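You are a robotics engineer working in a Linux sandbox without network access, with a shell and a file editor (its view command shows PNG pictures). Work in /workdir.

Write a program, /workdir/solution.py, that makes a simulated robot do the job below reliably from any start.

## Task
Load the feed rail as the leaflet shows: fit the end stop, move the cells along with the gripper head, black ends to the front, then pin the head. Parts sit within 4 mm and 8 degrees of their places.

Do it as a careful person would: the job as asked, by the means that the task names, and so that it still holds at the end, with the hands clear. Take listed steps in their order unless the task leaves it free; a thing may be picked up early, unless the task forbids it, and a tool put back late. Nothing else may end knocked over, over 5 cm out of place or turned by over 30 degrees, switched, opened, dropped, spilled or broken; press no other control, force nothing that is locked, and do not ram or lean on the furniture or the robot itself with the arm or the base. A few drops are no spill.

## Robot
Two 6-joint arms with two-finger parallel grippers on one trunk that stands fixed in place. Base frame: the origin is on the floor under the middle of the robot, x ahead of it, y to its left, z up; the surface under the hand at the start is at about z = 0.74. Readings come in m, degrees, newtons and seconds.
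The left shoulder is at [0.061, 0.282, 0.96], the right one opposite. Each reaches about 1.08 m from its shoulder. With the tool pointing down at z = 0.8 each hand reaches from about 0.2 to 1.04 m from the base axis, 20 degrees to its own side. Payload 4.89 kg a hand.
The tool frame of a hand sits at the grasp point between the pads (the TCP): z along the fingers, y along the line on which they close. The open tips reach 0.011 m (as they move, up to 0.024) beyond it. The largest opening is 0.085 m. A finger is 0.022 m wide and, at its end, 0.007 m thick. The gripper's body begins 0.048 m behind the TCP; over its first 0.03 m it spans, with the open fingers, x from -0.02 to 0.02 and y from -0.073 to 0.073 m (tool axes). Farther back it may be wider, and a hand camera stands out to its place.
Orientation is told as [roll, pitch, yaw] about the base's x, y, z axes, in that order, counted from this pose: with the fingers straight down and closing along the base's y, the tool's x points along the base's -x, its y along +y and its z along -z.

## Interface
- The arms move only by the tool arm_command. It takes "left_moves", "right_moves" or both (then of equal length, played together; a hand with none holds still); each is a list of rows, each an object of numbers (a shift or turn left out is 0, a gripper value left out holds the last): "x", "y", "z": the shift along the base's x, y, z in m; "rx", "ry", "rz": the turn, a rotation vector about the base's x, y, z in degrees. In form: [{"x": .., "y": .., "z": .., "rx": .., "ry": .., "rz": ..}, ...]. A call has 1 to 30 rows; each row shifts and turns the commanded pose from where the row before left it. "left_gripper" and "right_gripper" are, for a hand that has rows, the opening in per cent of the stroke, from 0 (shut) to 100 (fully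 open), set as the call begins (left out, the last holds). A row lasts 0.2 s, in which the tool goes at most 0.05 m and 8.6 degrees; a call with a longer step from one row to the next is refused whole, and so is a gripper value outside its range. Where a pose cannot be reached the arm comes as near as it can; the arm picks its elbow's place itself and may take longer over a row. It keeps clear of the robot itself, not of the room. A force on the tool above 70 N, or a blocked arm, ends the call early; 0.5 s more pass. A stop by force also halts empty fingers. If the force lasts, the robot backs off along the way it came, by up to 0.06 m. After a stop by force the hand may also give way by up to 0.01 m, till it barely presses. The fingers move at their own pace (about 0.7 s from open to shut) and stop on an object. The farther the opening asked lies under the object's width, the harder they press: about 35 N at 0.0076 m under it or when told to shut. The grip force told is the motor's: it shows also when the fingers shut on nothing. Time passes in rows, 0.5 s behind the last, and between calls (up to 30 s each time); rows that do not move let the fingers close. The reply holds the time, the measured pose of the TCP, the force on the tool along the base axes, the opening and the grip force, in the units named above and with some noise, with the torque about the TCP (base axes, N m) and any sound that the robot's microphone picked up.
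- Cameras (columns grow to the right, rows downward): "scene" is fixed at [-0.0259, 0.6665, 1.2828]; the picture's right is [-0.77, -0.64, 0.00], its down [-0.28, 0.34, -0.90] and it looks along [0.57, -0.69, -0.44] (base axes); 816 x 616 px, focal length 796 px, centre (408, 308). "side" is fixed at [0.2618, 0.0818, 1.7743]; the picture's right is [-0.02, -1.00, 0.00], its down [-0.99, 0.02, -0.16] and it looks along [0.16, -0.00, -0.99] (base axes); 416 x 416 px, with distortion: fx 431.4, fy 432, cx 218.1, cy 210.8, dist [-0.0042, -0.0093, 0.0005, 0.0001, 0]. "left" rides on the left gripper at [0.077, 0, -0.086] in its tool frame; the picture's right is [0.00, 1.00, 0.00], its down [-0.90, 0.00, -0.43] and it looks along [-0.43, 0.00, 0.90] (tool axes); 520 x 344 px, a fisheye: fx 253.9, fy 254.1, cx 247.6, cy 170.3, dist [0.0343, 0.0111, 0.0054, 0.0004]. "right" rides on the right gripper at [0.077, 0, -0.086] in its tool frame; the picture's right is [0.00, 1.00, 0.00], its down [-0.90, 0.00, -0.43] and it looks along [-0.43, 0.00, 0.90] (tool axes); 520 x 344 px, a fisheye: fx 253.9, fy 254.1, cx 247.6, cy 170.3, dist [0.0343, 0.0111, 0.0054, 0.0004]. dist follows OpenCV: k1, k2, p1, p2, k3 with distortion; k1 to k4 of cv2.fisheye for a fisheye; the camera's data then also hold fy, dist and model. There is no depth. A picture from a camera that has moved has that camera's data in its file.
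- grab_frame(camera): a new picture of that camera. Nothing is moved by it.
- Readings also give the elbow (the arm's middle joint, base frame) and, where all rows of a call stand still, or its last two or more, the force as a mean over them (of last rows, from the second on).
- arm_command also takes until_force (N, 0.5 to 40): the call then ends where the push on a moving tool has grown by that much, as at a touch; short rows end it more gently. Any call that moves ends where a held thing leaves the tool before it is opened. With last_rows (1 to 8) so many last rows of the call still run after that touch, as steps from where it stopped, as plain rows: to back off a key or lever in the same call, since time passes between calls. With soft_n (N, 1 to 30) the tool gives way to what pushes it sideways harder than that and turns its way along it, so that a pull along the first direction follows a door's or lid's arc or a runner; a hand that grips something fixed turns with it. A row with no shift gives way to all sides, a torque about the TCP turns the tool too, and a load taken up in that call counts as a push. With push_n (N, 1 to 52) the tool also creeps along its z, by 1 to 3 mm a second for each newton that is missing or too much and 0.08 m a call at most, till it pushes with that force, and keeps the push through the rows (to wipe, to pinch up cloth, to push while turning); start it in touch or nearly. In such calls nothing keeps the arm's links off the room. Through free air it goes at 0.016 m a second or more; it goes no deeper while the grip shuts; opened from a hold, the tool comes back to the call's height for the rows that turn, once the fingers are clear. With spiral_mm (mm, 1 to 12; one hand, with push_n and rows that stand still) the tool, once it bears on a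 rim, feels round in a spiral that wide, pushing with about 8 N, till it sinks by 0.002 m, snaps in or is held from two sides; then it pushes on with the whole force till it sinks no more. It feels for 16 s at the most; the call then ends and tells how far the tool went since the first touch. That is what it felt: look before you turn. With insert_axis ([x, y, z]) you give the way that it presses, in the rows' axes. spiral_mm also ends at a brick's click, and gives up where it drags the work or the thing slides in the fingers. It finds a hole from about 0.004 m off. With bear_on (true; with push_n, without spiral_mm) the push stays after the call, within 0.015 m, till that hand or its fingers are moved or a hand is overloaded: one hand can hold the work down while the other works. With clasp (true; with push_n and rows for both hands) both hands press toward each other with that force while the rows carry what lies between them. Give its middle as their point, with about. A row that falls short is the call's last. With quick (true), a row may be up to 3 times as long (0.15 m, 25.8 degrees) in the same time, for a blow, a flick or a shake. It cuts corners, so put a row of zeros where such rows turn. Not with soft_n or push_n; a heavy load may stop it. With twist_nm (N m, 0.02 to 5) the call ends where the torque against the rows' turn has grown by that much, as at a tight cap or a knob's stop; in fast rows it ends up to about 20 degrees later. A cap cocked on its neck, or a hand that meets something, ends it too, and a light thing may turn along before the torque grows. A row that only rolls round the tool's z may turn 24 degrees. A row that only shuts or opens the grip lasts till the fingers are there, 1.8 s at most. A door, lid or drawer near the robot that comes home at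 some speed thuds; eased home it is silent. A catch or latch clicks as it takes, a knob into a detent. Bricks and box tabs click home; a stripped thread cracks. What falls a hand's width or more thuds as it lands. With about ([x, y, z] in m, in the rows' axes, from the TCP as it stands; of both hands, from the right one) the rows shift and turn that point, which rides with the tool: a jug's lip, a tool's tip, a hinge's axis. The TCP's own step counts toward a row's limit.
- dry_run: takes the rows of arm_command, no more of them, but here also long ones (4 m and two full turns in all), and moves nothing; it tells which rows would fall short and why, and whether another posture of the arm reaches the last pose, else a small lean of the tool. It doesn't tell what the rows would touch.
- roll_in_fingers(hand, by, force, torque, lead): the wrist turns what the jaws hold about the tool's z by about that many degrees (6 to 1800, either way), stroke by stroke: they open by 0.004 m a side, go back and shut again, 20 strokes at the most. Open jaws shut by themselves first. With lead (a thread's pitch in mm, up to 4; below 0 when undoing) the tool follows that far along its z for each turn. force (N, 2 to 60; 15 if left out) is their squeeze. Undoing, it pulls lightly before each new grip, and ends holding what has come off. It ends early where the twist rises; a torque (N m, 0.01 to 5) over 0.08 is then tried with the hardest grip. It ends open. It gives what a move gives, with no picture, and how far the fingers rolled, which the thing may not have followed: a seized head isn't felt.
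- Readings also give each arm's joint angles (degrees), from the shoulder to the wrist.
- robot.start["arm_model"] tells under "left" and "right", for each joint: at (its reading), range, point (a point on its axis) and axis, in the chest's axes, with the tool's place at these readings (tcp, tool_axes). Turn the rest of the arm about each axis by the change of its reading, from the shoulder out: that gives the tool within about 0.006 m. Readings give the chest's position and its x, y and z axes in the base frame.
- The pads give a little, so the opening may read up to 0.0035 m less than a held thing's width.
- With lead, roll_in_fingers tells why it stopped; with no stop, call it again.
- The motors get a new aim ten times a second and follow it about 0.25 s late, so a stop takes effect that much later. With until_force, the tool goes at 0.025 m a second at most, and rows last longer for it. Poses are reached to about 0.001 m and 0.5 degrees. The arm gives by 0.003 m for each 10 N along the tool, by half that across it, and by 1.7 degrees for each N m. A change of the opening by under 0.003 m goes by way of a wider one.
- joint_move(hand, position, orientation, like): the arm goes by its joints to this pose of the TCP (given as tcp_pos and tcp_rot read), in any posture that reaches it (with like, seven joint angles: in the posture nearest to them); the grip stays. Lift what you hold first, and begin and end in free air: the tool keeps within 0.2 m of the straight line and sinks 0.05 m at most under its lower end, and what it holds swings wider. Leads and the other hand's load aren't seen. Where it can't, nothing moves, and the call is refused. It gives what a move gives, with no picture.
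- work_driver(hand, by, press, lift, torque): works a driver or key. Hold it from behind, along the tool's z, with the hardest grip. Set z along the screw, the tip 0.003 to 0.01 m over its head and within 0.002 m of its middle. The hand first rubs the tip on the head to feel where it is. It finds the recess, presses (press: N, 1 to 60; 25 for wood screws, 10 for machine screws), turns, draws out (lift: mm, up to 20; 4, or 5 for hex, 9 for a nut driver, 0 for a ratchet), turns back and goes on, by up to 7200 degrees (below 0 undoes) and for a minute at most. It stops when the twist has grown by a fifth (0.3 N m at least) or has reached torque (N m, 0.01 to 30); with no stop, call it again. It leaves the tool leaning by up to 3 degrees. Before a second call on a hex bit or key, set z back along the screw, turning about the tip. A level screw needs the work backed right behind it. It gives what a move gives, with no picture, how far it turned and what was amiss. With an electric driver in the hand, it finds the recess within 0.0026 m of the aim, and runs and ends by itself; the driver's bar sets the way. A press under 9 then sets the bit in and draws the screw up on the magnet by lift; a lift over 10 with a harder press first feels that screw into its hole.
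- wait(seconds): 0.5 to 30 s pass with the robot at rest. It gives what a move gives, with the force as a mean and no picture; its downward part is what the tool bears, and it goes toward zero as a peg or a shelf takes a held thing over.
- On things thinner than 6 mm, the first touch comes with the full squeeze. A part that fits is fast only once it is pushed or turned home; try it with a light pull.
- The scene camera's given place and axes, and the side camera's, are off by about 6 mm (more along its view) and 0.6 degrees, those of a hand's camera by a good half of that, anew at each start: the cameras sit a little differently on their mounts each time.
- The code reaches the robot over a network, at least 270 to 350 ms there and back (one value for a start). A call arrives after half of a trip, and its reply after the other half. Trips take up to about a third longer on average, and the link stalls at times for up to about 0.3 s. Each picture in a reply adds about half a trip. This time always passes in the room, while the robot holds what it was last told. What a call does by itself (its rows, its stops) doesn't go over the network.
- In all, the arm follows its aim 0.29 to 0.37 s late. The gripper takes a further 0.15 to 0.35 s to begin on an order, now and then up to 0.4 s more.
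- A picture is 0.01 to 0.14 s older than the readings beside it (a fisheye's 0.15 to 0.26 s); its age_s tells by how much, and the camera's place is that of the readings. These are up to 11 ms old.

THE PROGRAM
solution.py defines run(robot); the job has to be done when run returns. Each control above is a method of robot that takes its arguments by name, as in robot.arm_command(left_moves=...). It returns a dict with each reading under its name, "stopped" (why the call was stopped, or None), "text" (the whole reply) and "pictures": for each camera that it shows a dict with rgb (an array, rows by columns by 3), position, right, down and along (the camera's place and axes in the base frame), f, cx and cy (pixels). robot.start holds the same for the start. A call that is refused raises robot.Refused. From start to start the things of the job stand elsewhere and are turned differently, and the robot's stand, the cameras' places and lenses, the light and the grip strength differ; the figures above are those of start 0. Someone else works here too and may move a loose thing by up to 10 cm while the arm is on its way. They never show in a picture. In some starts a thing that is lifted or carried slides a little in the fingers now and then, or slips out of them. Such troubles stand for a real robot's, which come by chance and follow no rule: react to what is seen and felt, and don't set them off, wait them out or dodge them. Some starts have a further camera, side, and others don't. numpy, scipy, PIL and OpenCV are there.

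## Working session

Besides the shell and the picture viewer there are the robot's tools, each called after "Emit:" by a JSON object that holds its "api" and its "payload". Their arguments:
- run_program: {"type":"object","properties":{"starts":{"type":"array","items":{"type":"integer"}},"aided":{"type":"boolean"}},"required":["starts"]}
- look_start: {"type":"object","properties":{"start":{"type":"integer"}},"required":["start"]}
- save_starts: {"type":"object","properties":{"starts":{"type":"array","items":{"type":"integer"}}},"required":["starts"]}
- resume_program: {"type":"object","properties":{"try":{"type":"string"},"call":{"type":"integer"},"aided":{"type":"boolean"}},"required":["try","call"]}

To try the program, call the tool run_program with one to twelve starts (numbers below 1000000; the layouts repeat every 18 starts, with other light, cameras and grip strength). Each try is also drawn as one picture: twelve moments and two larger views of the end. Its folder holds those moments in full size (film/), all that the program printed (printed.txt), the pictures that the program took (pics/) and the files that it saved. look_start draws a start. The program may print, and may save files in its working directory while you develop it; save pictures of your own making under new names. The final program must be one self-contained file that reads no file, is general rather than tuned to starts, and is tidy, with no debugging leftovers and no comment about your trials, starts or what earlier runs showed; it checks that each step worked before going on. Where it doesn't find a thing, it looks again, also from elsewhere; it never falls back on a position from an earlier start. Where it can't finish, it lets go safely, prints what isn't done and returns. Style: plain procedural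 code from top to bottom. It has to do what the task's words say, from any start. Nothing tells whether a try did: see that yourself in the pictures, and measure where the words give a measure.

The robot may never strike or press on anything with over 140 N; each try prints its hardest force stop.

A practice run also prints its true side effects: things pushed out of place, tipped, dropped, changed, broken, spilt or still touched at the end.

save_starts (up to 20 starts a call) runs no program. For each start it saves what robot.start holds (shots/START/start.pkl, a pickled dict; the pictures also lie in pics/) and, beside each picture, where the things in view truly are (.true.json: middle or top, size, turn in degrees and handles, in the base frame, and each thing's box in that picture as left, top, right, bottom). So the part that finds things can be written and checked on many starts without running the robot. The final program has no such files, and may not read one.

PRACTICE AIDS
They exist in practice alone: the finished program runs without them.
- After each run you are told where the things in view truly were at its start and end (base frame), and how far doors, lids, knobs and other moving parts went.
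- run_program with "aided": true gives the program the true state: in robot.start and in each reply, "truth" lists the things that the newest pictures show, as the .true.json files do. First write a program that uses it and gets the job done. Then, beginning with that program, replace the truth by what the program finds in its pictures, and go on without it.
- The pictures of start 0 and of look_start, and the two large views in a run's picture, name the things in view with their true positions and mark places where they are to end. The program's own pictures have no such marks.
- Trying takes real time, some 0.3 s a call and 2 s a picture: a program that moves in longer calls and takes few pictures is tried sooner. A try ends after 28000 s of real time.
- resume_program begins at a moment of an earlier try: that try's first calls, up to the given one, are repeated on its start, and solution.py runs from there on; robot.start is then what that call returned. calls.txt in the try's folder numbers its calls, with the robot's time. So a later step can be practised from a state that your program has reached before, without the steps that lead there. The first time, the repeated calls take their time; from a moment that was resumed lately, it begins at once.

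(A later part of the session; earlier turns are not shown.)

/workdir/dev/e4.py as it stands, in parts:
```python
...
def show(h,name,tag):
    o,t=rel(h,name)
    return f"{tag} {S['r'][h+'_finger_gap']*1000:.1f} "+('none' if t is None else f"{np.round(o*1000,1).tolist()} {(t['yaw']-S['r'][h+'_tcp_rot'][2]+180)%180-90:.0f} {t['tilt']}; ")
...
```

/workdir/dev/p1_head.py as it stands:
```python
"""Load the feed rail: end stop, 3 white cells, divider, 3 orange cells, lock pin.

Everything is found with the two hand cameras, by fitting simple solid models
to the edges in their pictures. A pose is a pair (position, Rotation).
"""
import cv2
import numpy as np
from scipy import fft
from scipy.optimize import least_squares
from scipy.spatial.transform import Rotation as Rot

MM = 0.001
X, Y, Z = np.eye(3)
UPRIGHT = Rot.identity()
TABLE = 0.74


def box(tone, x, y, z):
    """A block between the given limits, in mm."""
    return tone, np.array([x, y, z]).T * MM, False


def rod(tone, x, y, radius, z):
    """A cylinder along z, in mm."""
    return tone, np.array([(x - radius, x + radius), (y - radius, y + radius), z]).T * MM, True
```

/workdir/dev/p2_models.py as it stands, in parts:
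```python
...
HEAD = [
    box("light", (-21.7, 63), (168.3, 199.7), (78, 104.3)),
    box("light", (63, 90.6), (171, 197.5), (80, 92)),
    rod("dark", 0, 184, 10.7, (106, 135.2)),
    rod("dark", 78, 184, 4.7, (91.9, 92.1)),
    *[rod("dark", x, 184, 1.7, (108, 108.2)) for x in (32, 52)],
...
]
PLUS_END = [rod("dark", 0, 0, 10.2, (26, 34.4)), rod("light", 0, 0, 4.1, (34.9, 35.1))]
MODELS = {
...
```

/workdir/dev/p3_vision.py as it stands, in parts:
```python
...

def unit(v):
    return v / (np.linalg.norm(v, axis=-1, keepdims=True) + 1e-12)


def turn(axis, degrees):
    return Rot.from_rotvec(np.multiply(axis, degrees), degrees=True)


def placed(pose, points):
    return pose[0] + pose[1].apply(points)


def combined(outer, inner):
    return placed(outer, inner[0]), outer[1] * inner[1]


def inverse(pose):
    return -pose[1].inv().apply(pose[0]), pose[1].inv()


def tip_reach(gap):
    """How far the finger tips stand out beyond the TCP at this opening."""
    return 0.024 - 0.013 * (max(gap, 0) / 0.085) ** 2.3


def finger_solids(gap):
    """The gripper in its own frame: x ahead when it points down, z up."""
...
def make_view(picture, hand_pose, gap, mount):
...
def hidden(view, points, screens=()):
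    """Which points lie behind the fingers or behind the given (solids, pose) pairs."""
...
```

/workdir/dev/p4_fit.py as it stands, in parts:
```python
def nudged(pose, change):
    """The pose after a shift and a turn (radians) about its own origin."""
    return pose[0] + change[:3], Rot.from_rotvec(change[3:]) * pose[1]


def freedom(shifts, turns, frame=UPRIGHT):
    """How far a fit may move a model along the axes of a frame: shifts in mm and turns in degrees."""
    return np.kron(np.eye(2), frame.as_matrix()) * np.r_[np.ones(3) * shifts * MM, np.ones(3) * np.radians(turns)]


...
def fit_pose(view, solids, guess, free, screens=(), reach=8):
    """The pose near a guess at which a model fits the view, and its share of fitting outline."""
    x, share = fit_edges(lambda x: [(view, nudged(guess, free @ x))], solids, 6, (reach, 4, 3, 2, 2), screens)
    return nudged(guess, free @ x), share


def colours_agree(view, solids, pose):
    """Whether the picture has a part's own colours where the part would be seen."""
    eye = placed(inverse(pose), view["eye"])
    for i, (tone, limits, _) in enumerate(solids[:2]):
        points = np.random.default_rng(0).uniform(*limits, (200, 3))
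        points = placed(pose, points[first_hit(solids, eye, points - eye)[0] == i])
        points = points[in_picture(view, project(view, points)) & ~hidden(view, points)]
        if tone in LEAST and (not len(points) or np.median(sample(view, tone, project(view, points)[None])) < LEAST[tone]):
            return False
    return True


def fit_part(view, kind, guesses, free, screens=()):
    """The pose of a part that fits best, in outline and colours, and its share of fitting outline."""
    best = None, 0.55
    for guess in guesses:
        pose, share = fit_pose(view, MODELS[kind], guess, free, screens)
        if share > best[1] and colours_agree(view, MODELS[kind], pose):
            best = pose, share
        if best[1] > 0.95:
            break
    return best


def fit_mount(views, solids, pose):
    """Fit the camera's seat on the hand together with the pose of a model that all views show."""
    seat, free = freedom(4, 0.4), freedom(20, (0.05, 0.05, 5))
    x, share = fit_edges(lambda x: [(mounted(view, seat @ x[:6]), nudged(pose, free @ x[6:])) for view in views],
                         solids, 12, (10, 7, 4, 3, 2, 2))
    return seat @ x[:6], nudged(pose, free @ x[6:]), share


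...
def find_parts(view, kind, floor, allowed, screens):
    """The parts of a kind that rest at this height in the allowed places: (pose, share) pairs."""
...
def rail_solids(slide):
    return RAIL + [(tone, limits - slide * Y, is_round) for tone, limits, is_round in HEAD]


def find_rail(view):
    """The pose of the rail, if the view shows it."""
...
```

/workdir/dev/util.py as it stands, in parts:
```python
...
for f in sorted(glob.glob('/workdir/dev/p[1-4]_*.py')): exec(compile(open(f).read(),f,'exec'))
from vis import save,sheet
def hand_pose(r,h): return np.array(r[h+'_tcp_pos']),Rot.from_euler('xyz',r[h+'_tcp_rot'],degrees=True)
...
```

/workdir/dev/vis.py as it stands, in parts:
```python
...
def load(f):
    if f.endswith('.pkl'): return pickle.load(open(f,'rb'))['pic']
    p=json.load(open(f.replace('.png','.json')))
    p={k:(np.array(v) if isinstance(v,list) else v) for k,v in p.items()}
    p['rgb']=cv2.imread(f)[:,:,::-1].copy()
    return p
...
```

```bash
cd /workdir/dev; export OMP_NUM_THREADS=1; cat >> p2_models.py <<'E'
E
python - <<'E'
s=open('p2_models.py').read()
s=s[:s.index('PLUS_END')]+'''LEAFLET = [box("skip", (150, 400), (-300, 300), (0, 270))]
PLUS_END = [rod("dark", 0, 0, 10.2, (26, 34.4)), rod("light", 0, 0, 4.1, (34.9, 35.1))]

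# For each part, in mm: its shape; its seat in the rail's frame; the way into the seat and the force
# that ends it; the height at which it is carried; and the point and width at which it is gripped.
CELL = {"seat": (0, 85, 66.6), "level": turn(Y, -90), "way in": [(-3, 0, 17), (0.8, 0, 6), (0.5, 0, -3)],
        "touch": 4, "carry": 100, "grip": 4, "width": 21.2}
PARTS = {
    "white cell": dict(CELL, solids=[rod("white", 0, 0, 10.7, (-35.1, 26)), *PLUS_END]),
    "orange cell": dict(CELL, solids=[rod("orange", 0, 0, 10.7, (-35, 26)), *PLUS_END]),
    "divider": dict(CELL, solids=[rod("blue", 0, 0, 10.6, (-34.5, 34.5))]),
    "end stop": {
        "solids": [box("red", (-29.6, 29.6), (-12.7, 12.7), (-25.5, 2.3)), rod("dark", 0, 0, 7.7, (2.3, 25)),
                   *[rod("dark", x, 0, 3.1, (2.3, 2.5)) for x in (-20, 20)]],
        "seat": (0, -152.3, 82), "level": UPRIGHT, "way in": [(0, 0, 20), (0, 0, -3)],
        "touch": 8, "carry": 140, "grip": 17, "width": 16},
    "lock pin": {
        "solids": [rod("yellow", 0, 0, 8.6, (7, 25.8)), rod("steel", 0, 0, 4, (-25.7, 7))],
        "seat": (78, 35, 87), "level": UPRIGHT, "way in": [(0, 0, 39), (0, 0, -3)],
        "touch": 8, "carry": 170, "grip": 21, "width": 18},
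}
ROW_OF_CELLS = ["white cell"] * 3 + ["divider"] + ["orange cell"] * 3
KNOB, STROKE = np.array([0, 184, 133]) * MM, 0.149


'''
open('p2_models.py','w').write(s)
s=open('p3_vision.py').read()
a=s.index('def unit'); b=s.index('def tip_reach')
geo=s[a:b]; s=s[:a]+s[b:]
open('p3_vision.py','w').write(s)
h=open('p1_head.py').read().replace('def box(',geo+'def box(',1)
open('p1_head.py','w').write(h)
s=open('p4_fit.py').read().replace('MODELS[kind]','PARTS[kind]["solids"]')
open('p4_fit.py','w').write(s)
s=open('util.py').read().replace("from vis import","MODELS={k:p['solids'] for k,p in PARTS.items()}\nfrom vis import").replace("p[1-4]_","p[1-6]_")
open('util.py','w').write(s)
E
cat > p5_arm.py <<'E'


def make_arm(robot, side):
    arm = {"robot": robot, "side": side, "reading": robot.start, "mount": np.zeros(6), "parked": False,
           "shoulder": np.add(robot.start["chest position"], robot.start["arm_model"][side]["point"][0])}
    arm["aim"] = hand_pose(arm)
    return arm


def hand_pose(arm):
    position, angles = (arm["reading"][arm["side"] + name] for name in ("_tcp_pos", "_tcp_rot"))
    return np.array(position), Rot.from_euler("xyz", angles, degrees=True)


def finger_gap(arm):
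    return arm["reading"][arm["side"] + "_finger_gap"]


def overreach(arm, pose):
    """By how much a pose lies beyond the arm's easy reach."""
    wrist = placed(pose, 0.24 * Z) - arm["shoulder"]
    return np.hypot(np.hypot(*wrist[:2]) - 0.11, wrist[2]) - 0.79


def hand_angles(arm, pose):
    """Roll, pitch and yaw of a pose, and how far that yaw turns the last joint from its middle."""
    wrist = placed(pose, 0.24 * Z) - arm["shoulder"]
    aside = np.sign(arm["shoulder"][1]) * np.arcsin(min(0.133 / np.hypot(*wrist[:2]), 1))
    middle = np.degrees(np.arctan2(wrist[1], wrist[0]) + aside)
    roll, pitch, yaw = pose[1].as_euler("xyz", degrees=True)
    twist = (yaw - middle + 180) % 360 - 180
    return (roll, pitch, middle + twist), twist


def move(arm, poses, step=0.04, opening=None, **options):
    """Take the hand through the poses, with the fingers at this opening; False if it was stopped."""
    path = [arm["aim"]]
    for pose in poses:
        start, end = (np.r_[p[0], hand_angles(arm, p)[0]] for p in (path[-1], pose))
        count = int(max(np.linalg.norm((end - start)[:3]) / step, np.abs(end - start)[3:].sum() / 8)) + 1
        path += [(v[:3], Rot.from_euler("xyz", v[3:], degrees=True)) for v in np.linspace(start, end, count + 1)[1:]]
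    steps = [np.r_[b[0] - a[0], (b[1] * a[1].inv()).as_rotvec(degrees=True)] for a, b in zip(path, path[1:])]
    rows = [dict(zip(("x", "y", "z", "rx", "ry", "rz"), s.tolist())) for s in steps] + [{}]
    if opening is not None:
        options[arm["side"] + "_gripper"] = min(100 * opening / OPEN, 100)
    for first in range(0, len(rows), 30):
        arm["reading"] = arm["robot"].arm_command(**{arm["side"] + "_moves": rows[first:first + 30]}, **options)
        stopped = arm["reading"]["stopped"]
        if stopped:
            break

    # Rows count from the commanded pose, which the measured one only scatters about.
    now, aim = hand_pose(arm), path[-1]
    if stopped and steps:
        k = np.argmin([np.linalg.norm(p[0] - now[0]) for p in path[1:]])
        way = unit(steps[k][:3])
        aim = path[k][0] + way * (way @ (now[0] - path[k][0])), path[k + 1][1]
    error = np.r_[now[0] - aim[0], (now[1] * aim[1].inv()).as_rotvec()]
    near = np.linalg.norm(error[:3]) < 0.004 and np.linalg.norm(error[3:]) < 0.03
    arm["aim"] = nudged(aim, 0.2 * error) if near and (not stopped or "as was asked" in stopped) else now
    arm["parked"] = False
    return not stopped


def raised(pose, height):
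    """The pose, lifted to this height if it is lower."""
    return np.maximum(pose[0], [-np.inf, -np.inf, height]), pose[1]


def backed(pose, distance):
    """The pose, drawn back along the fingers."""
    return placed(pose, distance * Z), pose[1]


def travel(arm, pose, opening=OPEN):
    """Take the empty hand to a pose, above everything that stands in front of the leaflet."""
    for _ in range(2):
        move(arm, [raised(arm["aim"], TABLE + 0.19), raised(pose, TABLE + 0.19), pose], opening=opening)
        if np.linalg.norm(hand_pose(arm)[0] - pose[0]) < 0.005:
            return True
    return False


def park(arm):
    if not arm["parked"]:
        place = np.array([0.45, 1.07 * arm["shoulder"][1], 1.1])
        arm["parked"] = move(arm, [raised(arm["aim"], 1.0), (place, UPRIGHT)], opening=OPEN)


def look(arm):
    arm["reading"] = arm["robot"].grab_frame(camera=arm["side"])
    return make_view(arm["reading"]["pictures"][arm["side"]], hand_pose(arm), finger_gap(arm), arm["mount"])


def look_at(arm, spot, distance, angles=(0, 10, 0)):
    """A view of a spot in the rail's frame; the hand leans back where it would not reach."""
    target = placed(arm["rail"], spot)
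    axis = unit(np.cross(target - arm["shoulder"], Z))
    for lean in range(0, 45, 5):
        rotation = turn(axis, lean) * arm["rail"][1] * Rot.from_euler("xyz", angles, degrees=True)
        pose = target + rotation.apply(distance * np.array([-0.3, 0, 0.954]) - CAMERA), rotation
        if overreach(arm, pose) < 0:
            travel(arm, pose)
            break
    return look(arm)


def hand_points(gap):
    """Points that fill the gripper, its camera and the wrist, in the hand's frame."""
    bulk = [box("dark", (-95, -40), (-18, 18), (68, 110)), box("dark", (-42, 42), (-42, 42), (85, 200))]
    grids = [np.meshgrid(*[np.linspace(a, b, min(int((b - a) / 0.006), 10) + 2) for a, b in limits.T])
             for _, limits, _ in finger_solids(gap) + bulk]
    return np.vstack([np.stack(grid, -1).reshape(-1, 3) for grid in grids])


def clashes(arm, pose, points, slide):
    """Whether the hand, at this pose, would meet the table, the rail or the leaflet."""
    points = placed(combined(inverse(arm["rail"]), pose), points)
    points = points[points[:, 2] < 0.27]
    return (points[:, 2] < 0.0005).any() or any(
        ((points > limits[0] - MM) & (points < limits[1] + MM)).all(1).any()
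        for _, limits, _ in rail_solids(slide) + LEAFLET)
E
cat > p6_job.py <<'E'


def take_arm(job, side):
    """The arm that works next; the other one gets out of its way."""
    park(job["left" if side == "right" else "right"])
    return job[side]


def locate_rail(job):
    """A rough pose of the rail: from where the hands are, else from above other parts of the table."""
    for side in ("right", "left"):
        rail = find_rail(look(job[side]))
        if rail:
            return rail
    for side, x, y in [("right", 0.5, 0), ("right", 0.7, -0.1), ("right", 0.35, -0.1), ("right", 0.55, -0.35),
                       ("left", 0.7, 0.2), ("left", 0.5, 0.35)]:
        arm = take_arm(job, side)
        travel(arm, (np.array([x, y, 1.12]), UPRIGHT))
        rail = find_rail(look(arm))
        if rail:
            return rail
    return None


def calibrate(arm, rail):
    """Find how this hand's camera sits and where this arm has the rail, from five sides."""
    arm["rail"], s = rail, np.sign(arm["shoulder"][1])
    stations = [(0.02, 0.11, 0.3, (0, 10, 0)), (0.02, 0.08, 0.25, (0, 0, -50 * s)), (0.02, 0.03, 0.25, (20 * s, 0, 0)),
                (0.02, 0.12, 0.25, (-20 * s, 0, 50 * s)), (-0.1, 0.08, 0.32, (0, 10, 0))]
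    for _ in range(2):
        views = [look_at(arm, (x, s * y, 0.06), distance, angles) for x, y, distance, angles in stations]
        arm["mount"], arm["rail"], share = fit_mount(views, rail_solids(0), arm["rail"])
        if share > 0.7:
            return True
    return False


def rail_screen(job, arm):
    return [(rail_solids(job["slide"]), arm["rail"])]


def loose_parts(job, arm, view, kind):
    """The parts of a kind that the view shows lying on the rail or on the table around it."""
    def on_rail(point):
        x, y, _ = placed(inverse(arm["rail"]), point)
        return -0.03 < x < 0.07 and (0.025 if kind in ROW_OF_CELLS else -0.19) < y < 0.165

    def on_table(point):
        x, y, _ = placed(inverse(arm["rail"]), point)
        return x < 0.15 and y < 0.4 and not (-0.05 < x < 0.09 and abs(y - 0.01) < 0.205)

    screens = rail_screen(job, arm)
    found = find_parts(view, kind, TABLE + 0.056, on_rail, screens) if job["mishap"] else []
    return found + sorted(find_parts(view, kind, TABLE, on_table, screens), key=lambda part: -part[1])


def sightings(job, arm, kind):
    """Look for a part from one station after another, and yield each pose at which one is seen."""
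    near = (-0.12, 0.06) if kind in ROW_OF_CELLS else (-0.11, -0.18)
    for x, y in [near, (-0.02, 0.08), (-0.02, -0.15), (-0.16, -0.08), (-0.14, 0.24), (-0.1, -0.36), near]:
        for pose, _ in loose_parts(job, arm, look_at(arm, (x, y, 0.02), 0.35), kind):
            yield pose


def seat_of(arm, kind, offset=(0, 0, 0)):
    """The pose of a part in its seat, shifted by so many mm."""
    return combined(arm["rail"], (np.add(PARTS[kind]["seat"], offset) * MM, PARTS[kind]["level"]))


def like_poses(kind, pose):
    """The turns of a resting part that cannot be told apart, with a slight tilt taken as none."""
    x, y, z = pose[1].as_matrix().T
    if kind in ROW_OF_CELLS:
        z = unit(z * [1, 1, abs(z[2]) > 0.12])
        y, spins = unit(np.cross(z, Z)), (0, 25, -25)
    elif z[2] > 0.96:
        y, z = unit(y * [1, 1, 0]) if kind == "end stop" else Y, Z
        spins = (0, 180) if kind == "end stop" else range(0, 360, 45)
    else:
        y, spins = y if kind == "end stop" else unit(np.cross(z, Z)), (0, 180)
    rotation = Rot.from_matrix(np.column_stack([np.cross(y, z), y, z]))
    flips = (0, 180) if kind == "divider" else (0,)
    return [(pose[0], rotation * turn(X, flip) * turn(Z, spin)) for flip in flips for spin in spins]


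def plan_grip(job, arm, kind, pose):
    """The easiest way to grip a part and seat it: the hand's pose at the grip and the part's pose in it."""
    part = PARTS[kind]
    twists = {"end stop": (0, 90, -90), "lock pin": (0, 45, -45, 90, -90)}.get(kind, (0, 180))
    options = []
    for twist in twists:
        for pitch in (0, -15, 15, -30, 30, -45, 45):
            rotation = turn(Z, twist) * turn(Y, pitch)
            depth = 0.012 + 0.00012 * abs(pitch)
            hand = part["grip"] * MM * (kind not in ROW_OF_CELLS or abs(pitch) < 30) * Z + rotation.apply(depth * Z), rotation
            held = combined(inverse(hand), (np.zeros(3), part["level"]))
            for like in like_poses(kind, pose):
                ends = [combined(p, inverse(held)) for p in (like, seat_of(arm, kind))]
                tilts = [np.degrees(np.arccos(min(end[1].apply(Z)[2], 1))) for end in ends]
                turns = np.abs([hand_angles(arm, end)[1] for end in ends])
                carried = [raised(end, TABLE + (part["carry"] + 30) * MM) for end in ends]
                if max(tilts) < 55 and max(turns) < 170 and max(overreach(arm, end) for end in carried) < 0:
                    cost = sum(tilts) / 15 + (turns[0] / 120) ** 2 + turns[1] / 360 + abs(np.sin(np.radians(twist)))
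                    cost += 3 * sum(same_pose(ends[0], other, 0.015, 12) for other in job["blocked"])
                    options.append((cost, ends, held))
    spread, shut = hand_points((part["width"] + 14) * MM), hand_points(part["width"] * MM)
    for _, (grip, seat), held in sorted(options, key=lambda option: option[0]):
        if not clashes(arm, grip, spread, job["slide"]) and not clashes(arm, seat, shut, job["slide"]):
            return grip, held
    return None


def same_pose(a, b, distance, degrees):
    return np.linalg.norm(a[0] - b[0]) < distance and np.degrees((a[1] * b[1].inv()).magnitude()) < degrees


def holds(arm, kind):
    return abs(finger_gap(arm) - PARTS[kind]["width"] * MM) < 0.004


def approach(job, arm, kind, pose):
    """Bring the open hand over a part until a close look agrees with where the hand is; returns the plan."""
    plan = plan_grip(job, arm, kind, pose)
    for _ in range(4):
        if not plan or not travel(arm, backed(plan[0], 0.06)):
            return None
        found = [p for p, _ in loose_parts(job, arm, look(arm), kind)]
        if not found:
            return None
        pose = min(found, key=lambda p: np.linalg.norm(p[0] - pose[0]))
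        last, plan = plan, plan_grip(job, arm, kind, pose)
        if plan and same_pose(plan[0], last[0], 0.02, 15):
            return plan
    return None


def pick(job, arm, kind, grip):
    """Come down over the part and shut the fingers; where it is not caught, back off."""
    width = PARTS[kind]["width"] * MM
    move(arm, [backed(grip, 0.025)], step=0.015, opening=width + 0.014)
    move(arm, [grip], step=0.004, until_force=6)
    if np.linalg.norm(hand_pose(arm)[0] - grip[0]) < 0.005:
        move(arm, [], opening=0)
        if holds(arm, kind):
            return True
        move(arm, [], opening=width + 0.014)
    job["blocked"].append(grip)
    move(arm, [backed(grip, 0.06)], step=0.015)
    return False


def see_held(job, arm, kind, held):
    """Where the part now lies in the fingers, or None if it is not seen there."""
    view, hand = look(arm), hand_pose(arm)
    guesses = [held]
    if kind.endswith("cell"):
        guesses += [(held[0] + held[1].apply([0, 0, z]), held[1] * turn(X, 180)) for z in (0, -0.009)]
    slid = [nudged(held, np.array([x, 0, z, 0, tilt, 0])) for tilt in (0, 0.2, -0.2, 0.45, -0.45)
            for x in (0, 0.009, -0.009) for z in (0, -0.007, 0.007)]
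    free = freedom((3, 0.5, 3), (0.7, 2, 0.7) if kind == "lock pin" else (0.7, 4, 3), hand[1])
    for trials, enough in ((guesses, 0.75), (slid, 0.55)):
        pose, share = fit_part(view, kind, [combined(hand, g) for g in trials], free, rail_screen(job, arm))
        if pose and share > enough:
            return combined(inverse(hand), pose)
    return None


def seated(arm, kind, pose):
    """Whether a part at this pose sits in its seat; a cell may lie anywhere in the load zone."""
    offset, rotation = combined(inverse(seat_of(arm, kind)), pose)
    x, y, z = np.abs(PARTS[kind]["level"].apply(offset))
    lean = np.degrees(np.arccos(min(rotation.apply(Z)[2], 1)))
    return x < 0.0035 and y < (0.055 if kind in ROW_OF_CELLS else 0.0035) and z < 0.0028 and lean < 6


def insert(job, arm, kind, held):
    """Carry the gripped part to its seat and lower it in, a little elsewhere each time that it catches."""
    part = PARTS[kind]

    def hand_at(offset):
        return combined(seat_of(arm, kind, offset), inverse(held))

    height = part["carry"] - part["seat"][2]
    before, over = hand_at((-100, 0, height)), hand_at((0, 0, height))
    if not move(arm, [raised(arm["aim"], over[0][2]), before, over], step=0.02) or not holds(arm, kind):
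        return False
    held = see_held(job, arm, kind, held)
    if not held or not move(arm, [hand_at((0, 0, height))], step=0.015):
        return False
    for x, y in [(0, 0), (0, 0), (1.3, 0), (-1.3, 0), (0, 1.3), (0, -1.3), (2.6, 0), (-2.6, 0), (0, 2.6), (0, -2.6)]:
        way = [hand_at(np.add(offset, (x, y, 0))) for offset in part["way in"]]
        if way[0][1].apply(Z)[2] < 0.5 or overreach(arm, way[0]) > 0.015:
            return False
        move(arm, [raised(arm["aim"], way[0][0][2]), way[0]], step=0.008)
        move(arm, way[1:], step=0.002, until_force=part["touch"])
        if not holds(arm, kind):
            return False
        held = see_held(job, arm, kind, held) or held
        if seated(arm, kind, combined(hand_pose(arm), held)):
            return True
    return False


def let_go(arm, kind):
    move(arm, [], opening=(PARTS[kind]["width"] + 9) * MM)
    move(arm, [backed(arm["aim"], 0.03), raised(backed(arm["aim"], 0.03), arm["aim"][0][2] + 0.07)], step=0.02)


def put_back(arm, kind, grip):
    """Set the held part down where it was taken."""
    height = TABLE + (PARTS[kind]["carry"] + 30) * MM
    move(arm, [raised(arm["aim"], height), raised(grip, height), backed(grip, 0.035)], step=0.02)
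    move(arm, [backed(grip, -0.003)], step=0.002, until_force=3)
    let_go(arm, kind)


def seen_seated(job, arm, kind):
    """Look, if need be from several sides, whether the part has stayed in its seat."""
    shifts = (0, 12, -12, 25, -25, 40, -40) if kind in ROW_OF_CELLS else (0,)
    guesses = [seat_of(arm, kind, (0, y, 0)) for y in shifts]
    for angles in ((0, -5, 0), (15, 0, 0), (-15, 10, 0)):
        view = look_at(arm, np.multiply(PARTS[kind]["seat"], MM), 0.21, angles)
        pose, _ = fit_part(view, kind, guesses, freedom((3, 8, 2), 2, arm["rail"][1]), rail_screen(job, arm))
        if pose and seated(arm, kind, pose):
            return True
    return False


def fit_in(job, kind):
    """Find a part of this kind and put it into its seat; after a miss or a slip, find it anew."""
    sides = ["left", "right"] if kind in ROW_OF_CELLS else ["right", "left"]
    job["mishap"], job["blocked"] = False, []
    for _ in range(6):
        plan = None
        for side in sides:
            arm = take_arm(job, side)
            plan = next(filter(None, (approach(job, arm, kind, pose) for pose in sightings(job, arm, kind))), None)
            if plan:
                break
        if not plan:
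            return False
        if not pick(job, arm, kind, plan[0]):
            continue
        if insert(job, arm, kind, plan[1]):
            let_go(arm, kind)
        elif holds(arm, kind):
            put_back(arm, kind, plan[0])
        if seen_seated(job, arm, kind):
            return True
        job["mishap"] = True
    return False


def find_slide(job, arm, view):
    """How far the head has been slid from its rear end, or None if it is not seen."""
    for slide in sorted(np.arange(0, STROKE + 0.01, 0.01), key=lambda s: abs(s - job["slide"])):
        guess = combined(arm["rail"], (-slide * Y, UPRIGHT))
        pose, share = fit_pose(view, HEAD, guess, freedom((0.3, 8, 0.3), 0, arm["rail"][1]))
        if share > 0.65:
            return -placed(inverse(arm["rail"]), pose[0])[1]
    return None


def stroke_head(job, stay):
    """Take the head by its knob and push it home; unless it is to stay, draw it back again."""
    arm = take_arm(job, "left")

    def knob_at(slide):
        return combined(arm["rail"], (KNOB - slide * Y, UPRIGHT))

    for attempt in range(3):
        if attempt:
            slide = find_slide(job, arm, look_at(arm, (0.02, 0.1, 0.08), 0.24))
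            if slide is None:
                continue
            job["slide"] = slide
        travel(arm, backed(knob_at(job["slide"]), 0.035), opening=0.04)
        if move(arm, [knob_at(job["slide"])], step=0.005, until_force=6):
            move(arm, [], opening=0)
        home = False
        if abs(finger_gap(arm) - 0.022) < 0.004:
            move(arm, [knob_at(STROKE + 0.0025)], step=0.006, until_force=15)
            home = np.linalg.norm(hand_pose(arm)[0] - knob_at(STROKE)[0]) < 0.003
            job["slide"] = STROKE if home and stay else 0.002
            if not (home and stay):
                move(arm, [knob_at(job["slide"])], step=0.015)
        move(arm, [], opening=0.04)
        move(arm, [backed(arm["aim"], 0.05)], step=0.02)
        if home:
            return True
    return False


def row_complete(job):
    """Look whether the head is home and each cell lies in its place, with its black end to the front."""
    arm = take_arm(job, "left")
    unseen, home = set(range(len(ROW_OF_CELLS))), False
    for y, angles in ((-0.04, (0, -5, 0)), (-0.08, (0, -15, 0)), (0, (0, 10, 0))):
        view = look_at(arm, (0, y, 0.07), 0.23, angles)
        slide = find_slide(job, arm, view)
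        home |= slide is not None and abs(slide - STROKE) < 0.002
        for i in list(unseen):
            kind = ROW_OF_CELLS[i]
            pose = seat_of(arm, kind, (0, -PARTS[kind]["seat"][1] - 21.3 * (len(ROW_OF_CELLS) - 1 - i), 0))
            if colours_agree(view, PARTS[kind]["solids"], pose, rail_screen(job, arm)):
                unseen.remove(i)
        if home and not unseen:
            return True
    return False


def load_rail(job):
    """Work through the leaflet; returns what is not done, or None."""
    rail = locate_rail(job)
    if not rail or not all(calibrate(take_arm(job, side), rail) for side in ("left", "right")):
        return "the rail was not found, so nothing is fitted"
    if not fit_in(job, "end stop"):
        return "the end stop, the cells and the pin are not fitted"
    for number, kind in enumerate(ROW_OF_CELLS, 1):
        if not fit_in(job, kind):
            return f"piece {number} of the row ({kind}), those after it and the pin are not fitted"
        if not stroke_head(job, stay=number == len(ROW_OF_CELLS)):
            return f"the head did not push piece {number} home; those after it and the pin are not fitted"
    if not row_complete(job):
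        return "the row does not look as the leaflet shows, and the head is not pinned"
    if not fit_in(job, "lock pin"):
        return "the head is not pinned"
    return None


def run(robot):
    job = {"left": make_arm(robot, "left"), "right": make_arm(robot, "right"), "slide": 0}
    undone = load_rail(job)
    for side in ("left", "right"):
        park(job[side])
    print(f"Not finished: {undone}." if undone else "The rail is loaded and the head is pinned.")
E
python - <<'E'
s=open('p1_head.py').read().replace("TABLE = 0.74\n","TABLE = 0.74\nOPEN = 0.085\nCAMERA = np.array([-0.077, 0, 0.086])\n"); open('p1_head.py','w').write(s)
s=open('p4_fit.py').read().replace("def colours_agree(view, solids, pose):","def colours_agree(view, solids, pose, screens):").replace("& ~hidden(view, points)]","& ~hidden(view, points, screens)]").replace('colours_agree(view, PARTS[kind]["solids"], pose)','colours_agree(view, PARTS[kind]["solids"], pose, screens)')
open('p4_fit.py','w').write(s)
E
cat > wrap.py <<'E'


import pickle as _pk, time as _tm
_N = [0]; _T = [None]
def _mm(v): return np.round(np.asarray(v) * 1000, 1).tolist()
def _ps(p): return None if p is None else (_mm(p[0]), np.round(p[1].as_euler("xyz", degrees=True)).astype(int).tolist())
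def _ax(p): return None if p is None else (_mm(p[0]), np.round(p[1].apply(Z), 2).tolist())
def _log(*a):
    with open("log.txt", "a") as f: print(*a, file=f)
def _near(p):
    c = [t for t in (_T[0] or []) if t["name"][:3] in ("tri", "rou", "end", "loc")]
    if not c: return ""
    t = min(c, key=lambda t: np.linalg.norm(np.array(t["centre"]) - p))
    return f"true {t['centre']} {t['yaw']} {t['tilt']} err {_mm(p - t['centre'])}"
_look, _move = look, move
def look(arm):
    import sys
    v = _look(arm); _N[0] += 1; r = arm["reading"]; _T[0] = r.get("truth")
    f = sys._getframe(1)
    while f.f_code.co_name in ("look_at",): f = f.f_back
    pic = dict(r["pictures"][arm["side"]])
    _pk.dump(dict(pic=pic, truth=r.get("truth"), mount=arm["mount"], rail=arm.get("rail"), r={k: x for k, x in r.items() if k not in ("pictures", "truth")}), open(f"{_N[0]:03d}_{f.f_code.co_name}.pkl", "wb"))
    return v
def move(arm, poses, step=0.04, opening=None, **o):
    ok = _move(arm, poses, step, opening, **o); r = arm["reading"]
    odd = [l for l in r["text"].split("\n") if "heard" in l or "reach" in l or "short" in l]
    if (r["stopped"] and "as was asked" not in r["stopped"]) or odd:
        print("!!", r["time"], r["stopped"], odd); _log("!!", r["time"], r["stopped"], odd, _ps(hand_pose(arm)))
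    if "until_force" in o: _log("   guarded", r["time"], "touch" if r["stopped"] else "free", _mm(hand_pose(arm)[0] - poses[-1][0]), r[arm["side"] + "_wrist_force"], "gap", _mm(finger_gap(arm)))
    return ok
def _wrap(name, show):
    g = globals()[name]
    def f(*a, **k):
        out = g(*a, **k); _log(f"[{_N[0]}]", name, show(out, *a, **k)); return out
    globals()[name] = f
_wrap("calibrate", lambda o, arm, rail: (o, arm["side"], _mm(arm["mount"][:3]), _ps(arm["rail"])))
_wrap("loose_parts", lambda o, job, arm, v, kind: (kind, [(_ax(p), round(float(s), 2), _near(p[0])) for p, s in o]))
_wrap("approach", lambda o, job, arm, kind, p: (arm["side"], o and _ps(o[0])))
_wrap("pick", lambda o, job, arm, *a: (o, _mm(finger_gap(arm)), arm["reading"][arm["side"] + "_grasp_force"]))
_wrap("see_held", lambda o, job, arm, kind, h: (_ax(o), o and _near(placed(hand_pose(arm), o[0]))))
_wrap("seated", lambda o, arm, kind, p: (o, kind, _mm(p[0] - seat_of(arm, kind)[0]), np.round(p[1].apply(Z), 3).tolist()))
for _n in ("insert", "put_back", "seen_seated", "fit_in", "stroke_head", "row_complete", "find_slide"):
    _wrap(_n, lambda o, *a, **k: (o, [x for x in a if isinstance(x, str)]))
E
cat > build.sh <<'E'
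#!/bin/bash
cd /workdir/dev; cat p[1-6]_*.py > ../solution.py; [ "$1" = dev ] && cat wrap.py >> ../solution.py; python -c "import ast;ast.parse(open('../solution.py').read())"; wc -l ../solution.py
E
chmod +x build.sh; ./build.sh dev
cat > t10.py <<'E'
from util import *
import json,time
class R: pass
for s in range(18):
    r=R(); r.start=pickle.load(open(f'../shots/{s}/start.pkl','rb'))
    T={(t['name'],tuple(t['centre'])):t for f in glob.glob(f'../shots/{s}/pics/*.true.json') for t in json.load(open(f))['things']}.values()
    H=[t for t in T if 'head' in t['name']][0]; O=np.array([H['centre'][0]-0.0228,H['centre'][1]-0.182,0.74])
    job={'left':make_arm(r,'left'),'right':make_arm(r,'right'),'slide':0,'blocked':[]}
    for h in('left','right'): job[h]['rail']=(O,UPRIGHT)
    out=[]; t0=time.time()
    def sh(h,k,p):
        pl=plan_grip(job,job[h],k,p)
        if not pl: return None
        return [np.round(hand_angles(job[h],e)[0]).astype(int).tolist() for e in (pl[0],combined(seat_of(job[h],k),inverse(pl[1])))]
    for t in T:
        c=np.array(t['centre'])
        if t['name']=='end stop': job['slide']=0; out.append(('stop',sh('right','end stop',(c,turn(Z,t['yaw']+90)))))
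        if t['name']=='lock pin': job['slide']=0.149; out.append(('pin',sh('right','lock pin',(c,UPRIGHT))))
        if 'divider' in t['name']:
            job['slide']=0
            for a in (0,180): out.append(('cell',sh('left','white cell',(c,turn(Z,t['yaw']+90+a)*turn(Y,-90)))))
    print(s,sorted(out,key=lambda o:o[0]),round(time.time()-t0,1))
E
python t10.py
```

```text
915 ../solution.pyTraceback (most recent call last):
  File "/workdir/dev/t10.py", line 8, in <module>
    job={'left':make_arm(r,'left'),'right':make_arm(r,'right'),'slide':0,'blocked':[]}
                ~~~~~~~~^^^^^^^^^^
  File "/workdir/dev/p5_arm.py", line 6, in make_arm
    arm["aim"] = hand_pose(arm)
                 ~~~~~~~~~^^^^^
TypeError: hand_pose() missing 1 required positional argument: 'h'
```

```bash
cd /workdir/dev; ls -la; cat build.sh; cat p1_head.py p2_models.py
```

```text
total 252
drwxr-xr-x 2 agent agent  4096 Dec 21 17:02 .
drwxr-xr-x 8 agent agent  4096 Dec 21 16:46 ..
-rw-r--r-- 1 agent agent  2233 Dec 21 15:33 ba.py
-rw-r--r-- 1 agent agent  1133 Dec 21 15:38 base.py
-rwxr-xr-x 1 agent agent   198 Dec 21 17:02 build.sh
-rw-r--r-- 1 agent agent  2610 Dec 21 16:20 cal.pkl
-rw-r--r-- 1 agent agent  3430 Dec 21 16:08 dims.py
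-rw-r--r-- 1 agent agent  1372 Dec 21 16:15 dims2.py
-rw-r--r-- 1 agent agent  1664 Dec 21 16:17 dims3.py
-rw-r--r-- 1 agent agent  1373 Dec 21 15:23 e1.py
-rw-r--r-- 1 agent agent  2410 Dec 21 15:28 e2.py
-rw-r--r-- 1 agent agent  5948 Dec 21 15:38 e3.py
-rw-r--r-- 1 agent agent  8026 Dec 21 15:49 e4.py
-rw-r--r-- 1 agent agent  1373 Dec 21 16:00 e5.py
-rw-r--r-- 1 agent agent   733 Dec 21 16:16 kin.pkl
-rw-r--r-- 1 agent agent   286 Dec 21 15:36 m0.pkl
-rw-r--r-- 1 agent agent   973 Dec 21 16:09 mounts.pkl
-rw-r--r-- 1 agent agent   973 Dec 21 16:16 mounts2.pkl
-rw-r--r-- 1 agent agent 54292 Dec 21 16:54 p.out
-rw-r--r-- 1 agent agent  1212 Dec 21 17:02 p1_head.py
-rw-r--r-- 1 agent agent  2707 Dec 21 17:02 p2_models.py
-rw-r--r-- 1 agent agent  9025 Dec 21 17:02 p3_vision.py
-rw-r--r-- 1 agent agent  6669 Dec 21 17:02 p4_fit.py
-rw-r--r-- 1 agent agent  5460 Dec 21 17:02 p5_arm.py
-rw-r--r-- 1 agent agent 15160 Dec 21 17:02 p6_job.py
-rw-r--r-- 1 agent agent   297 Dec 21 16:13 sh1.py
-rw-r--r-- 1 agent agent   505 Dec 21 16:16 sh2.py
-rw-r--r-- 1 agent agent  1385 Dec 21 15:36 sw.py
-rw-r--r-- 1 agent agent   278 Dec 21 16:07 t1.py
-rw-r--r-- 1 agent agent  1298 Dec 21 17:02 t10.py
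-rw-r--r-- 1 agent agent  2227 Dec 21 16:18 t2.py
-rw-r--r-- 1 agent agent  2360 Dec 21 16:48 t3.py
-rw-r--r-- 1 agent agent   978 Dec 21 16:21 t4.py
-rw-r--r-- 1 agent agent   767 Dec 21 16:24 t5.py
-rw-r--r-- 1 agent agent   832 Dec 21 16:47 t6.py
-rw-r--r-- 1 agent agent  1402 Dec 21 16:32 t7.py
-rw-r--r-- 1 agent agent  2017 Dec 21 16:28 t8.py
-rw-r--r-- 1 agent agent   440 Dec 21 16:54 t9.py
-rw-r--r-- 1 agent agent  1513 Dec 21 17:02 util.py
-rw-r--r-- 1 agent agent  2706 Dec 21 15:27 vis.py
-rw-r--r-- 1 agent agent  2741 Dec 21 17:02 wrap.py
#!/bin/bash
cd /workdir/dev; cat p[1-6]_*.py > ../solution.py; [ "$1" = dev ] && cat wrap.py >> ../solution.py; python -c "import ast;ast.parse(open('../solution.py').read())"; wc -l ../solution.py
"""Load the feed rail: end stop, 3 white cells, divider, 3 orange cells, lock pin.

Everything is found with the two hand cameras, by fitting simple solid models
to the edges in their pictures. A pose is a pair (position, Rotation).
"""
import cv2
import numpy as np
from scipy import fft
from scipy.optimize import least_squares
from scipy.spatial.transform import Rotation as Rot

MM = 0.001
X, Y, Z = np.eye(3)
UPRIGHT = Rot.identity()
TABLE = 0.74
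OPEN = 0.085
CAMERA = np.array([-0.077, 0, 0.086])


def unit(v):
    return v / (np.linalg.norm(v, axis=-1, keepdims=True) + 1e-12)


def turn(axis, degrees):
    return Rot.from_rotvec(np.multiply(axis, degrees), degrees=True)


def placed(pose, points):
    return pose[0] + pose[1].apply(points)


def combined(outer, inner):
    return placed(outer, inner[0]), outer[1] * inner[1]


def inverse(pose):
    return -pose[1].inv().apply(pose[0]), pose[1].inv()


def box(tone, x, y, z):
    """A block between the given limits, in mm."""
    return tone, np.array([x, y, z]).T * MM, False


def rod(tone, x, y, radius, z):
    """A cylinder along z, in mm."""
    return tone, np.array([(x - radius, x + radius), (y - radius, y + radius), z]).T * MM, True


RAIL = [
    box("dark", (-55, 96), (-205, 225), (5.4, 5.8)),
    box("dark", (-41.4, 66.3), (-180, 210), (41.7, 55.1)),
    box("dark", (-41.6, -36.6), (-179.5, 210), (55.1, 61)),
    box("dark", (36.6, 41.6), (-179, 210), (55.1, 67.7)),
    box("light", (66.5, 90.5), (22.3, 47.7), (8, 75)),
    rod("dark", 78, 35, 5.3, (74.9, 75.1)),
    box("light", (52, 62), (15, 163), (62.2, 62.4)),
    box("light", (46, 66), (4.3, 12.2), (73.5, 73.7)),
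    *[rod("light", x, y, 4.6, (9.7, 9.9)) for x in (-45, 86) for y in (-193, 213)],
    box("skip", (-7, 7), (-128, 10), (80, 90)),
    *[box("skip", (-11, 11), (y - 11, y + 11), (88, 105)) for y in (-21, -97)],
    *[box("skip", (11, 44), (y - 6, y + 6), (92, 103)) for y in (-21, -97)],
    *[box("skip", (44, 65), (y - 11, y + 11), (55, 114)) for y in (-21, -97)],
]
HEAD = [
    box("light", (-21.7, 63), (168.3, 199.7), (78, 104.3)),
    box("light", (63, 90.6), (171, 197.5), (80, 92)),
    rod("dark", 0, 184, 10.7, (106, 135.2)),
    rod("dark", 78, 184, 4.7, (91.9, 92.1)),
    *[rod("dark", x, 184, 1.7, (108, 108.2)) for x in (32, 52)],
    box("dark", (-27, 27), (160, 182.5), (58, 78)),
    box("skip", (45, 69), (166, 202), (58, 78)),
]
LEAFLET = [box("skip", (150, 400), (-300, 300), (0, 270))]
PLUS_END = [rod("dark", 0, 0, 10.2, (26, 34.4)), rod("light", 0, 0, 4.1, (34.9, 35.1))]

# For each part, in mm: its shape; its seat in the rail's frame; the way into the seat and the force
# that ends it; the height at which it is carried; and the point and width at which it is gripped.
CELL = {"seat": (0, 85, 66.6), "level": turn(Y, -90), "way in": [(-3, 0, 17), (0.8, 0, 6), (0.5, 0, -3)],
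        "touch": 4, "carry": 100, "grip": 4, "width": 21.2}
PARTS = {
    "white cell": dict(CELL, solids=[rod("white", 0, 0, 10.7, (-35.1, 26)), *PLUS_END]),
    "orange cell": dict(CELL, solids=[rod("orange", 0, 0, 10.7, (-35, 26)), *PLUS_END]),
    "divider": dict(CELL, solids=[rod("blue", 0, 0, 10.6, (-34.5, 34.5))]),
    "end stop": {
        "solids": [box("red", (-29.6, 29.6), (-12.7, 12.7), (-25.5, 2.3)), rod("dark", 0, 0, 7.7, (2.3, 25)),
                   *[rod("dark", x, 0, 3.1, (2.3, 2.5)) for x in (-20, 20)]],
        "seat": (0, -152.3, 82), "level": UPRIGHT, "way in": [(0, 0, 20), (0, 0, -3)],
        "touch": 8, "carry": 140, "grip": 17, "width": 16},
    "lock pin": {
        "solids": [rod("yellow", 0, 0, 8.6, (7, 25.8)), rod("steel", 0, 0, 4, (-25.7, 7))],
        "seat": (78, 35, 87), "level": UPRIGHT, "way in": [(0, 0, 39), (0, 0, -3)],
        "touch": 8, "carry": 170, "grip": 21, "width": 18},
}
ROW_OF_CELLS = ["white cell"] * 3 + ["divider"] + ["orange cell"] * 3
KNOB, STROKE = np.array([0, 184, 133]) * MM, 0.149
```

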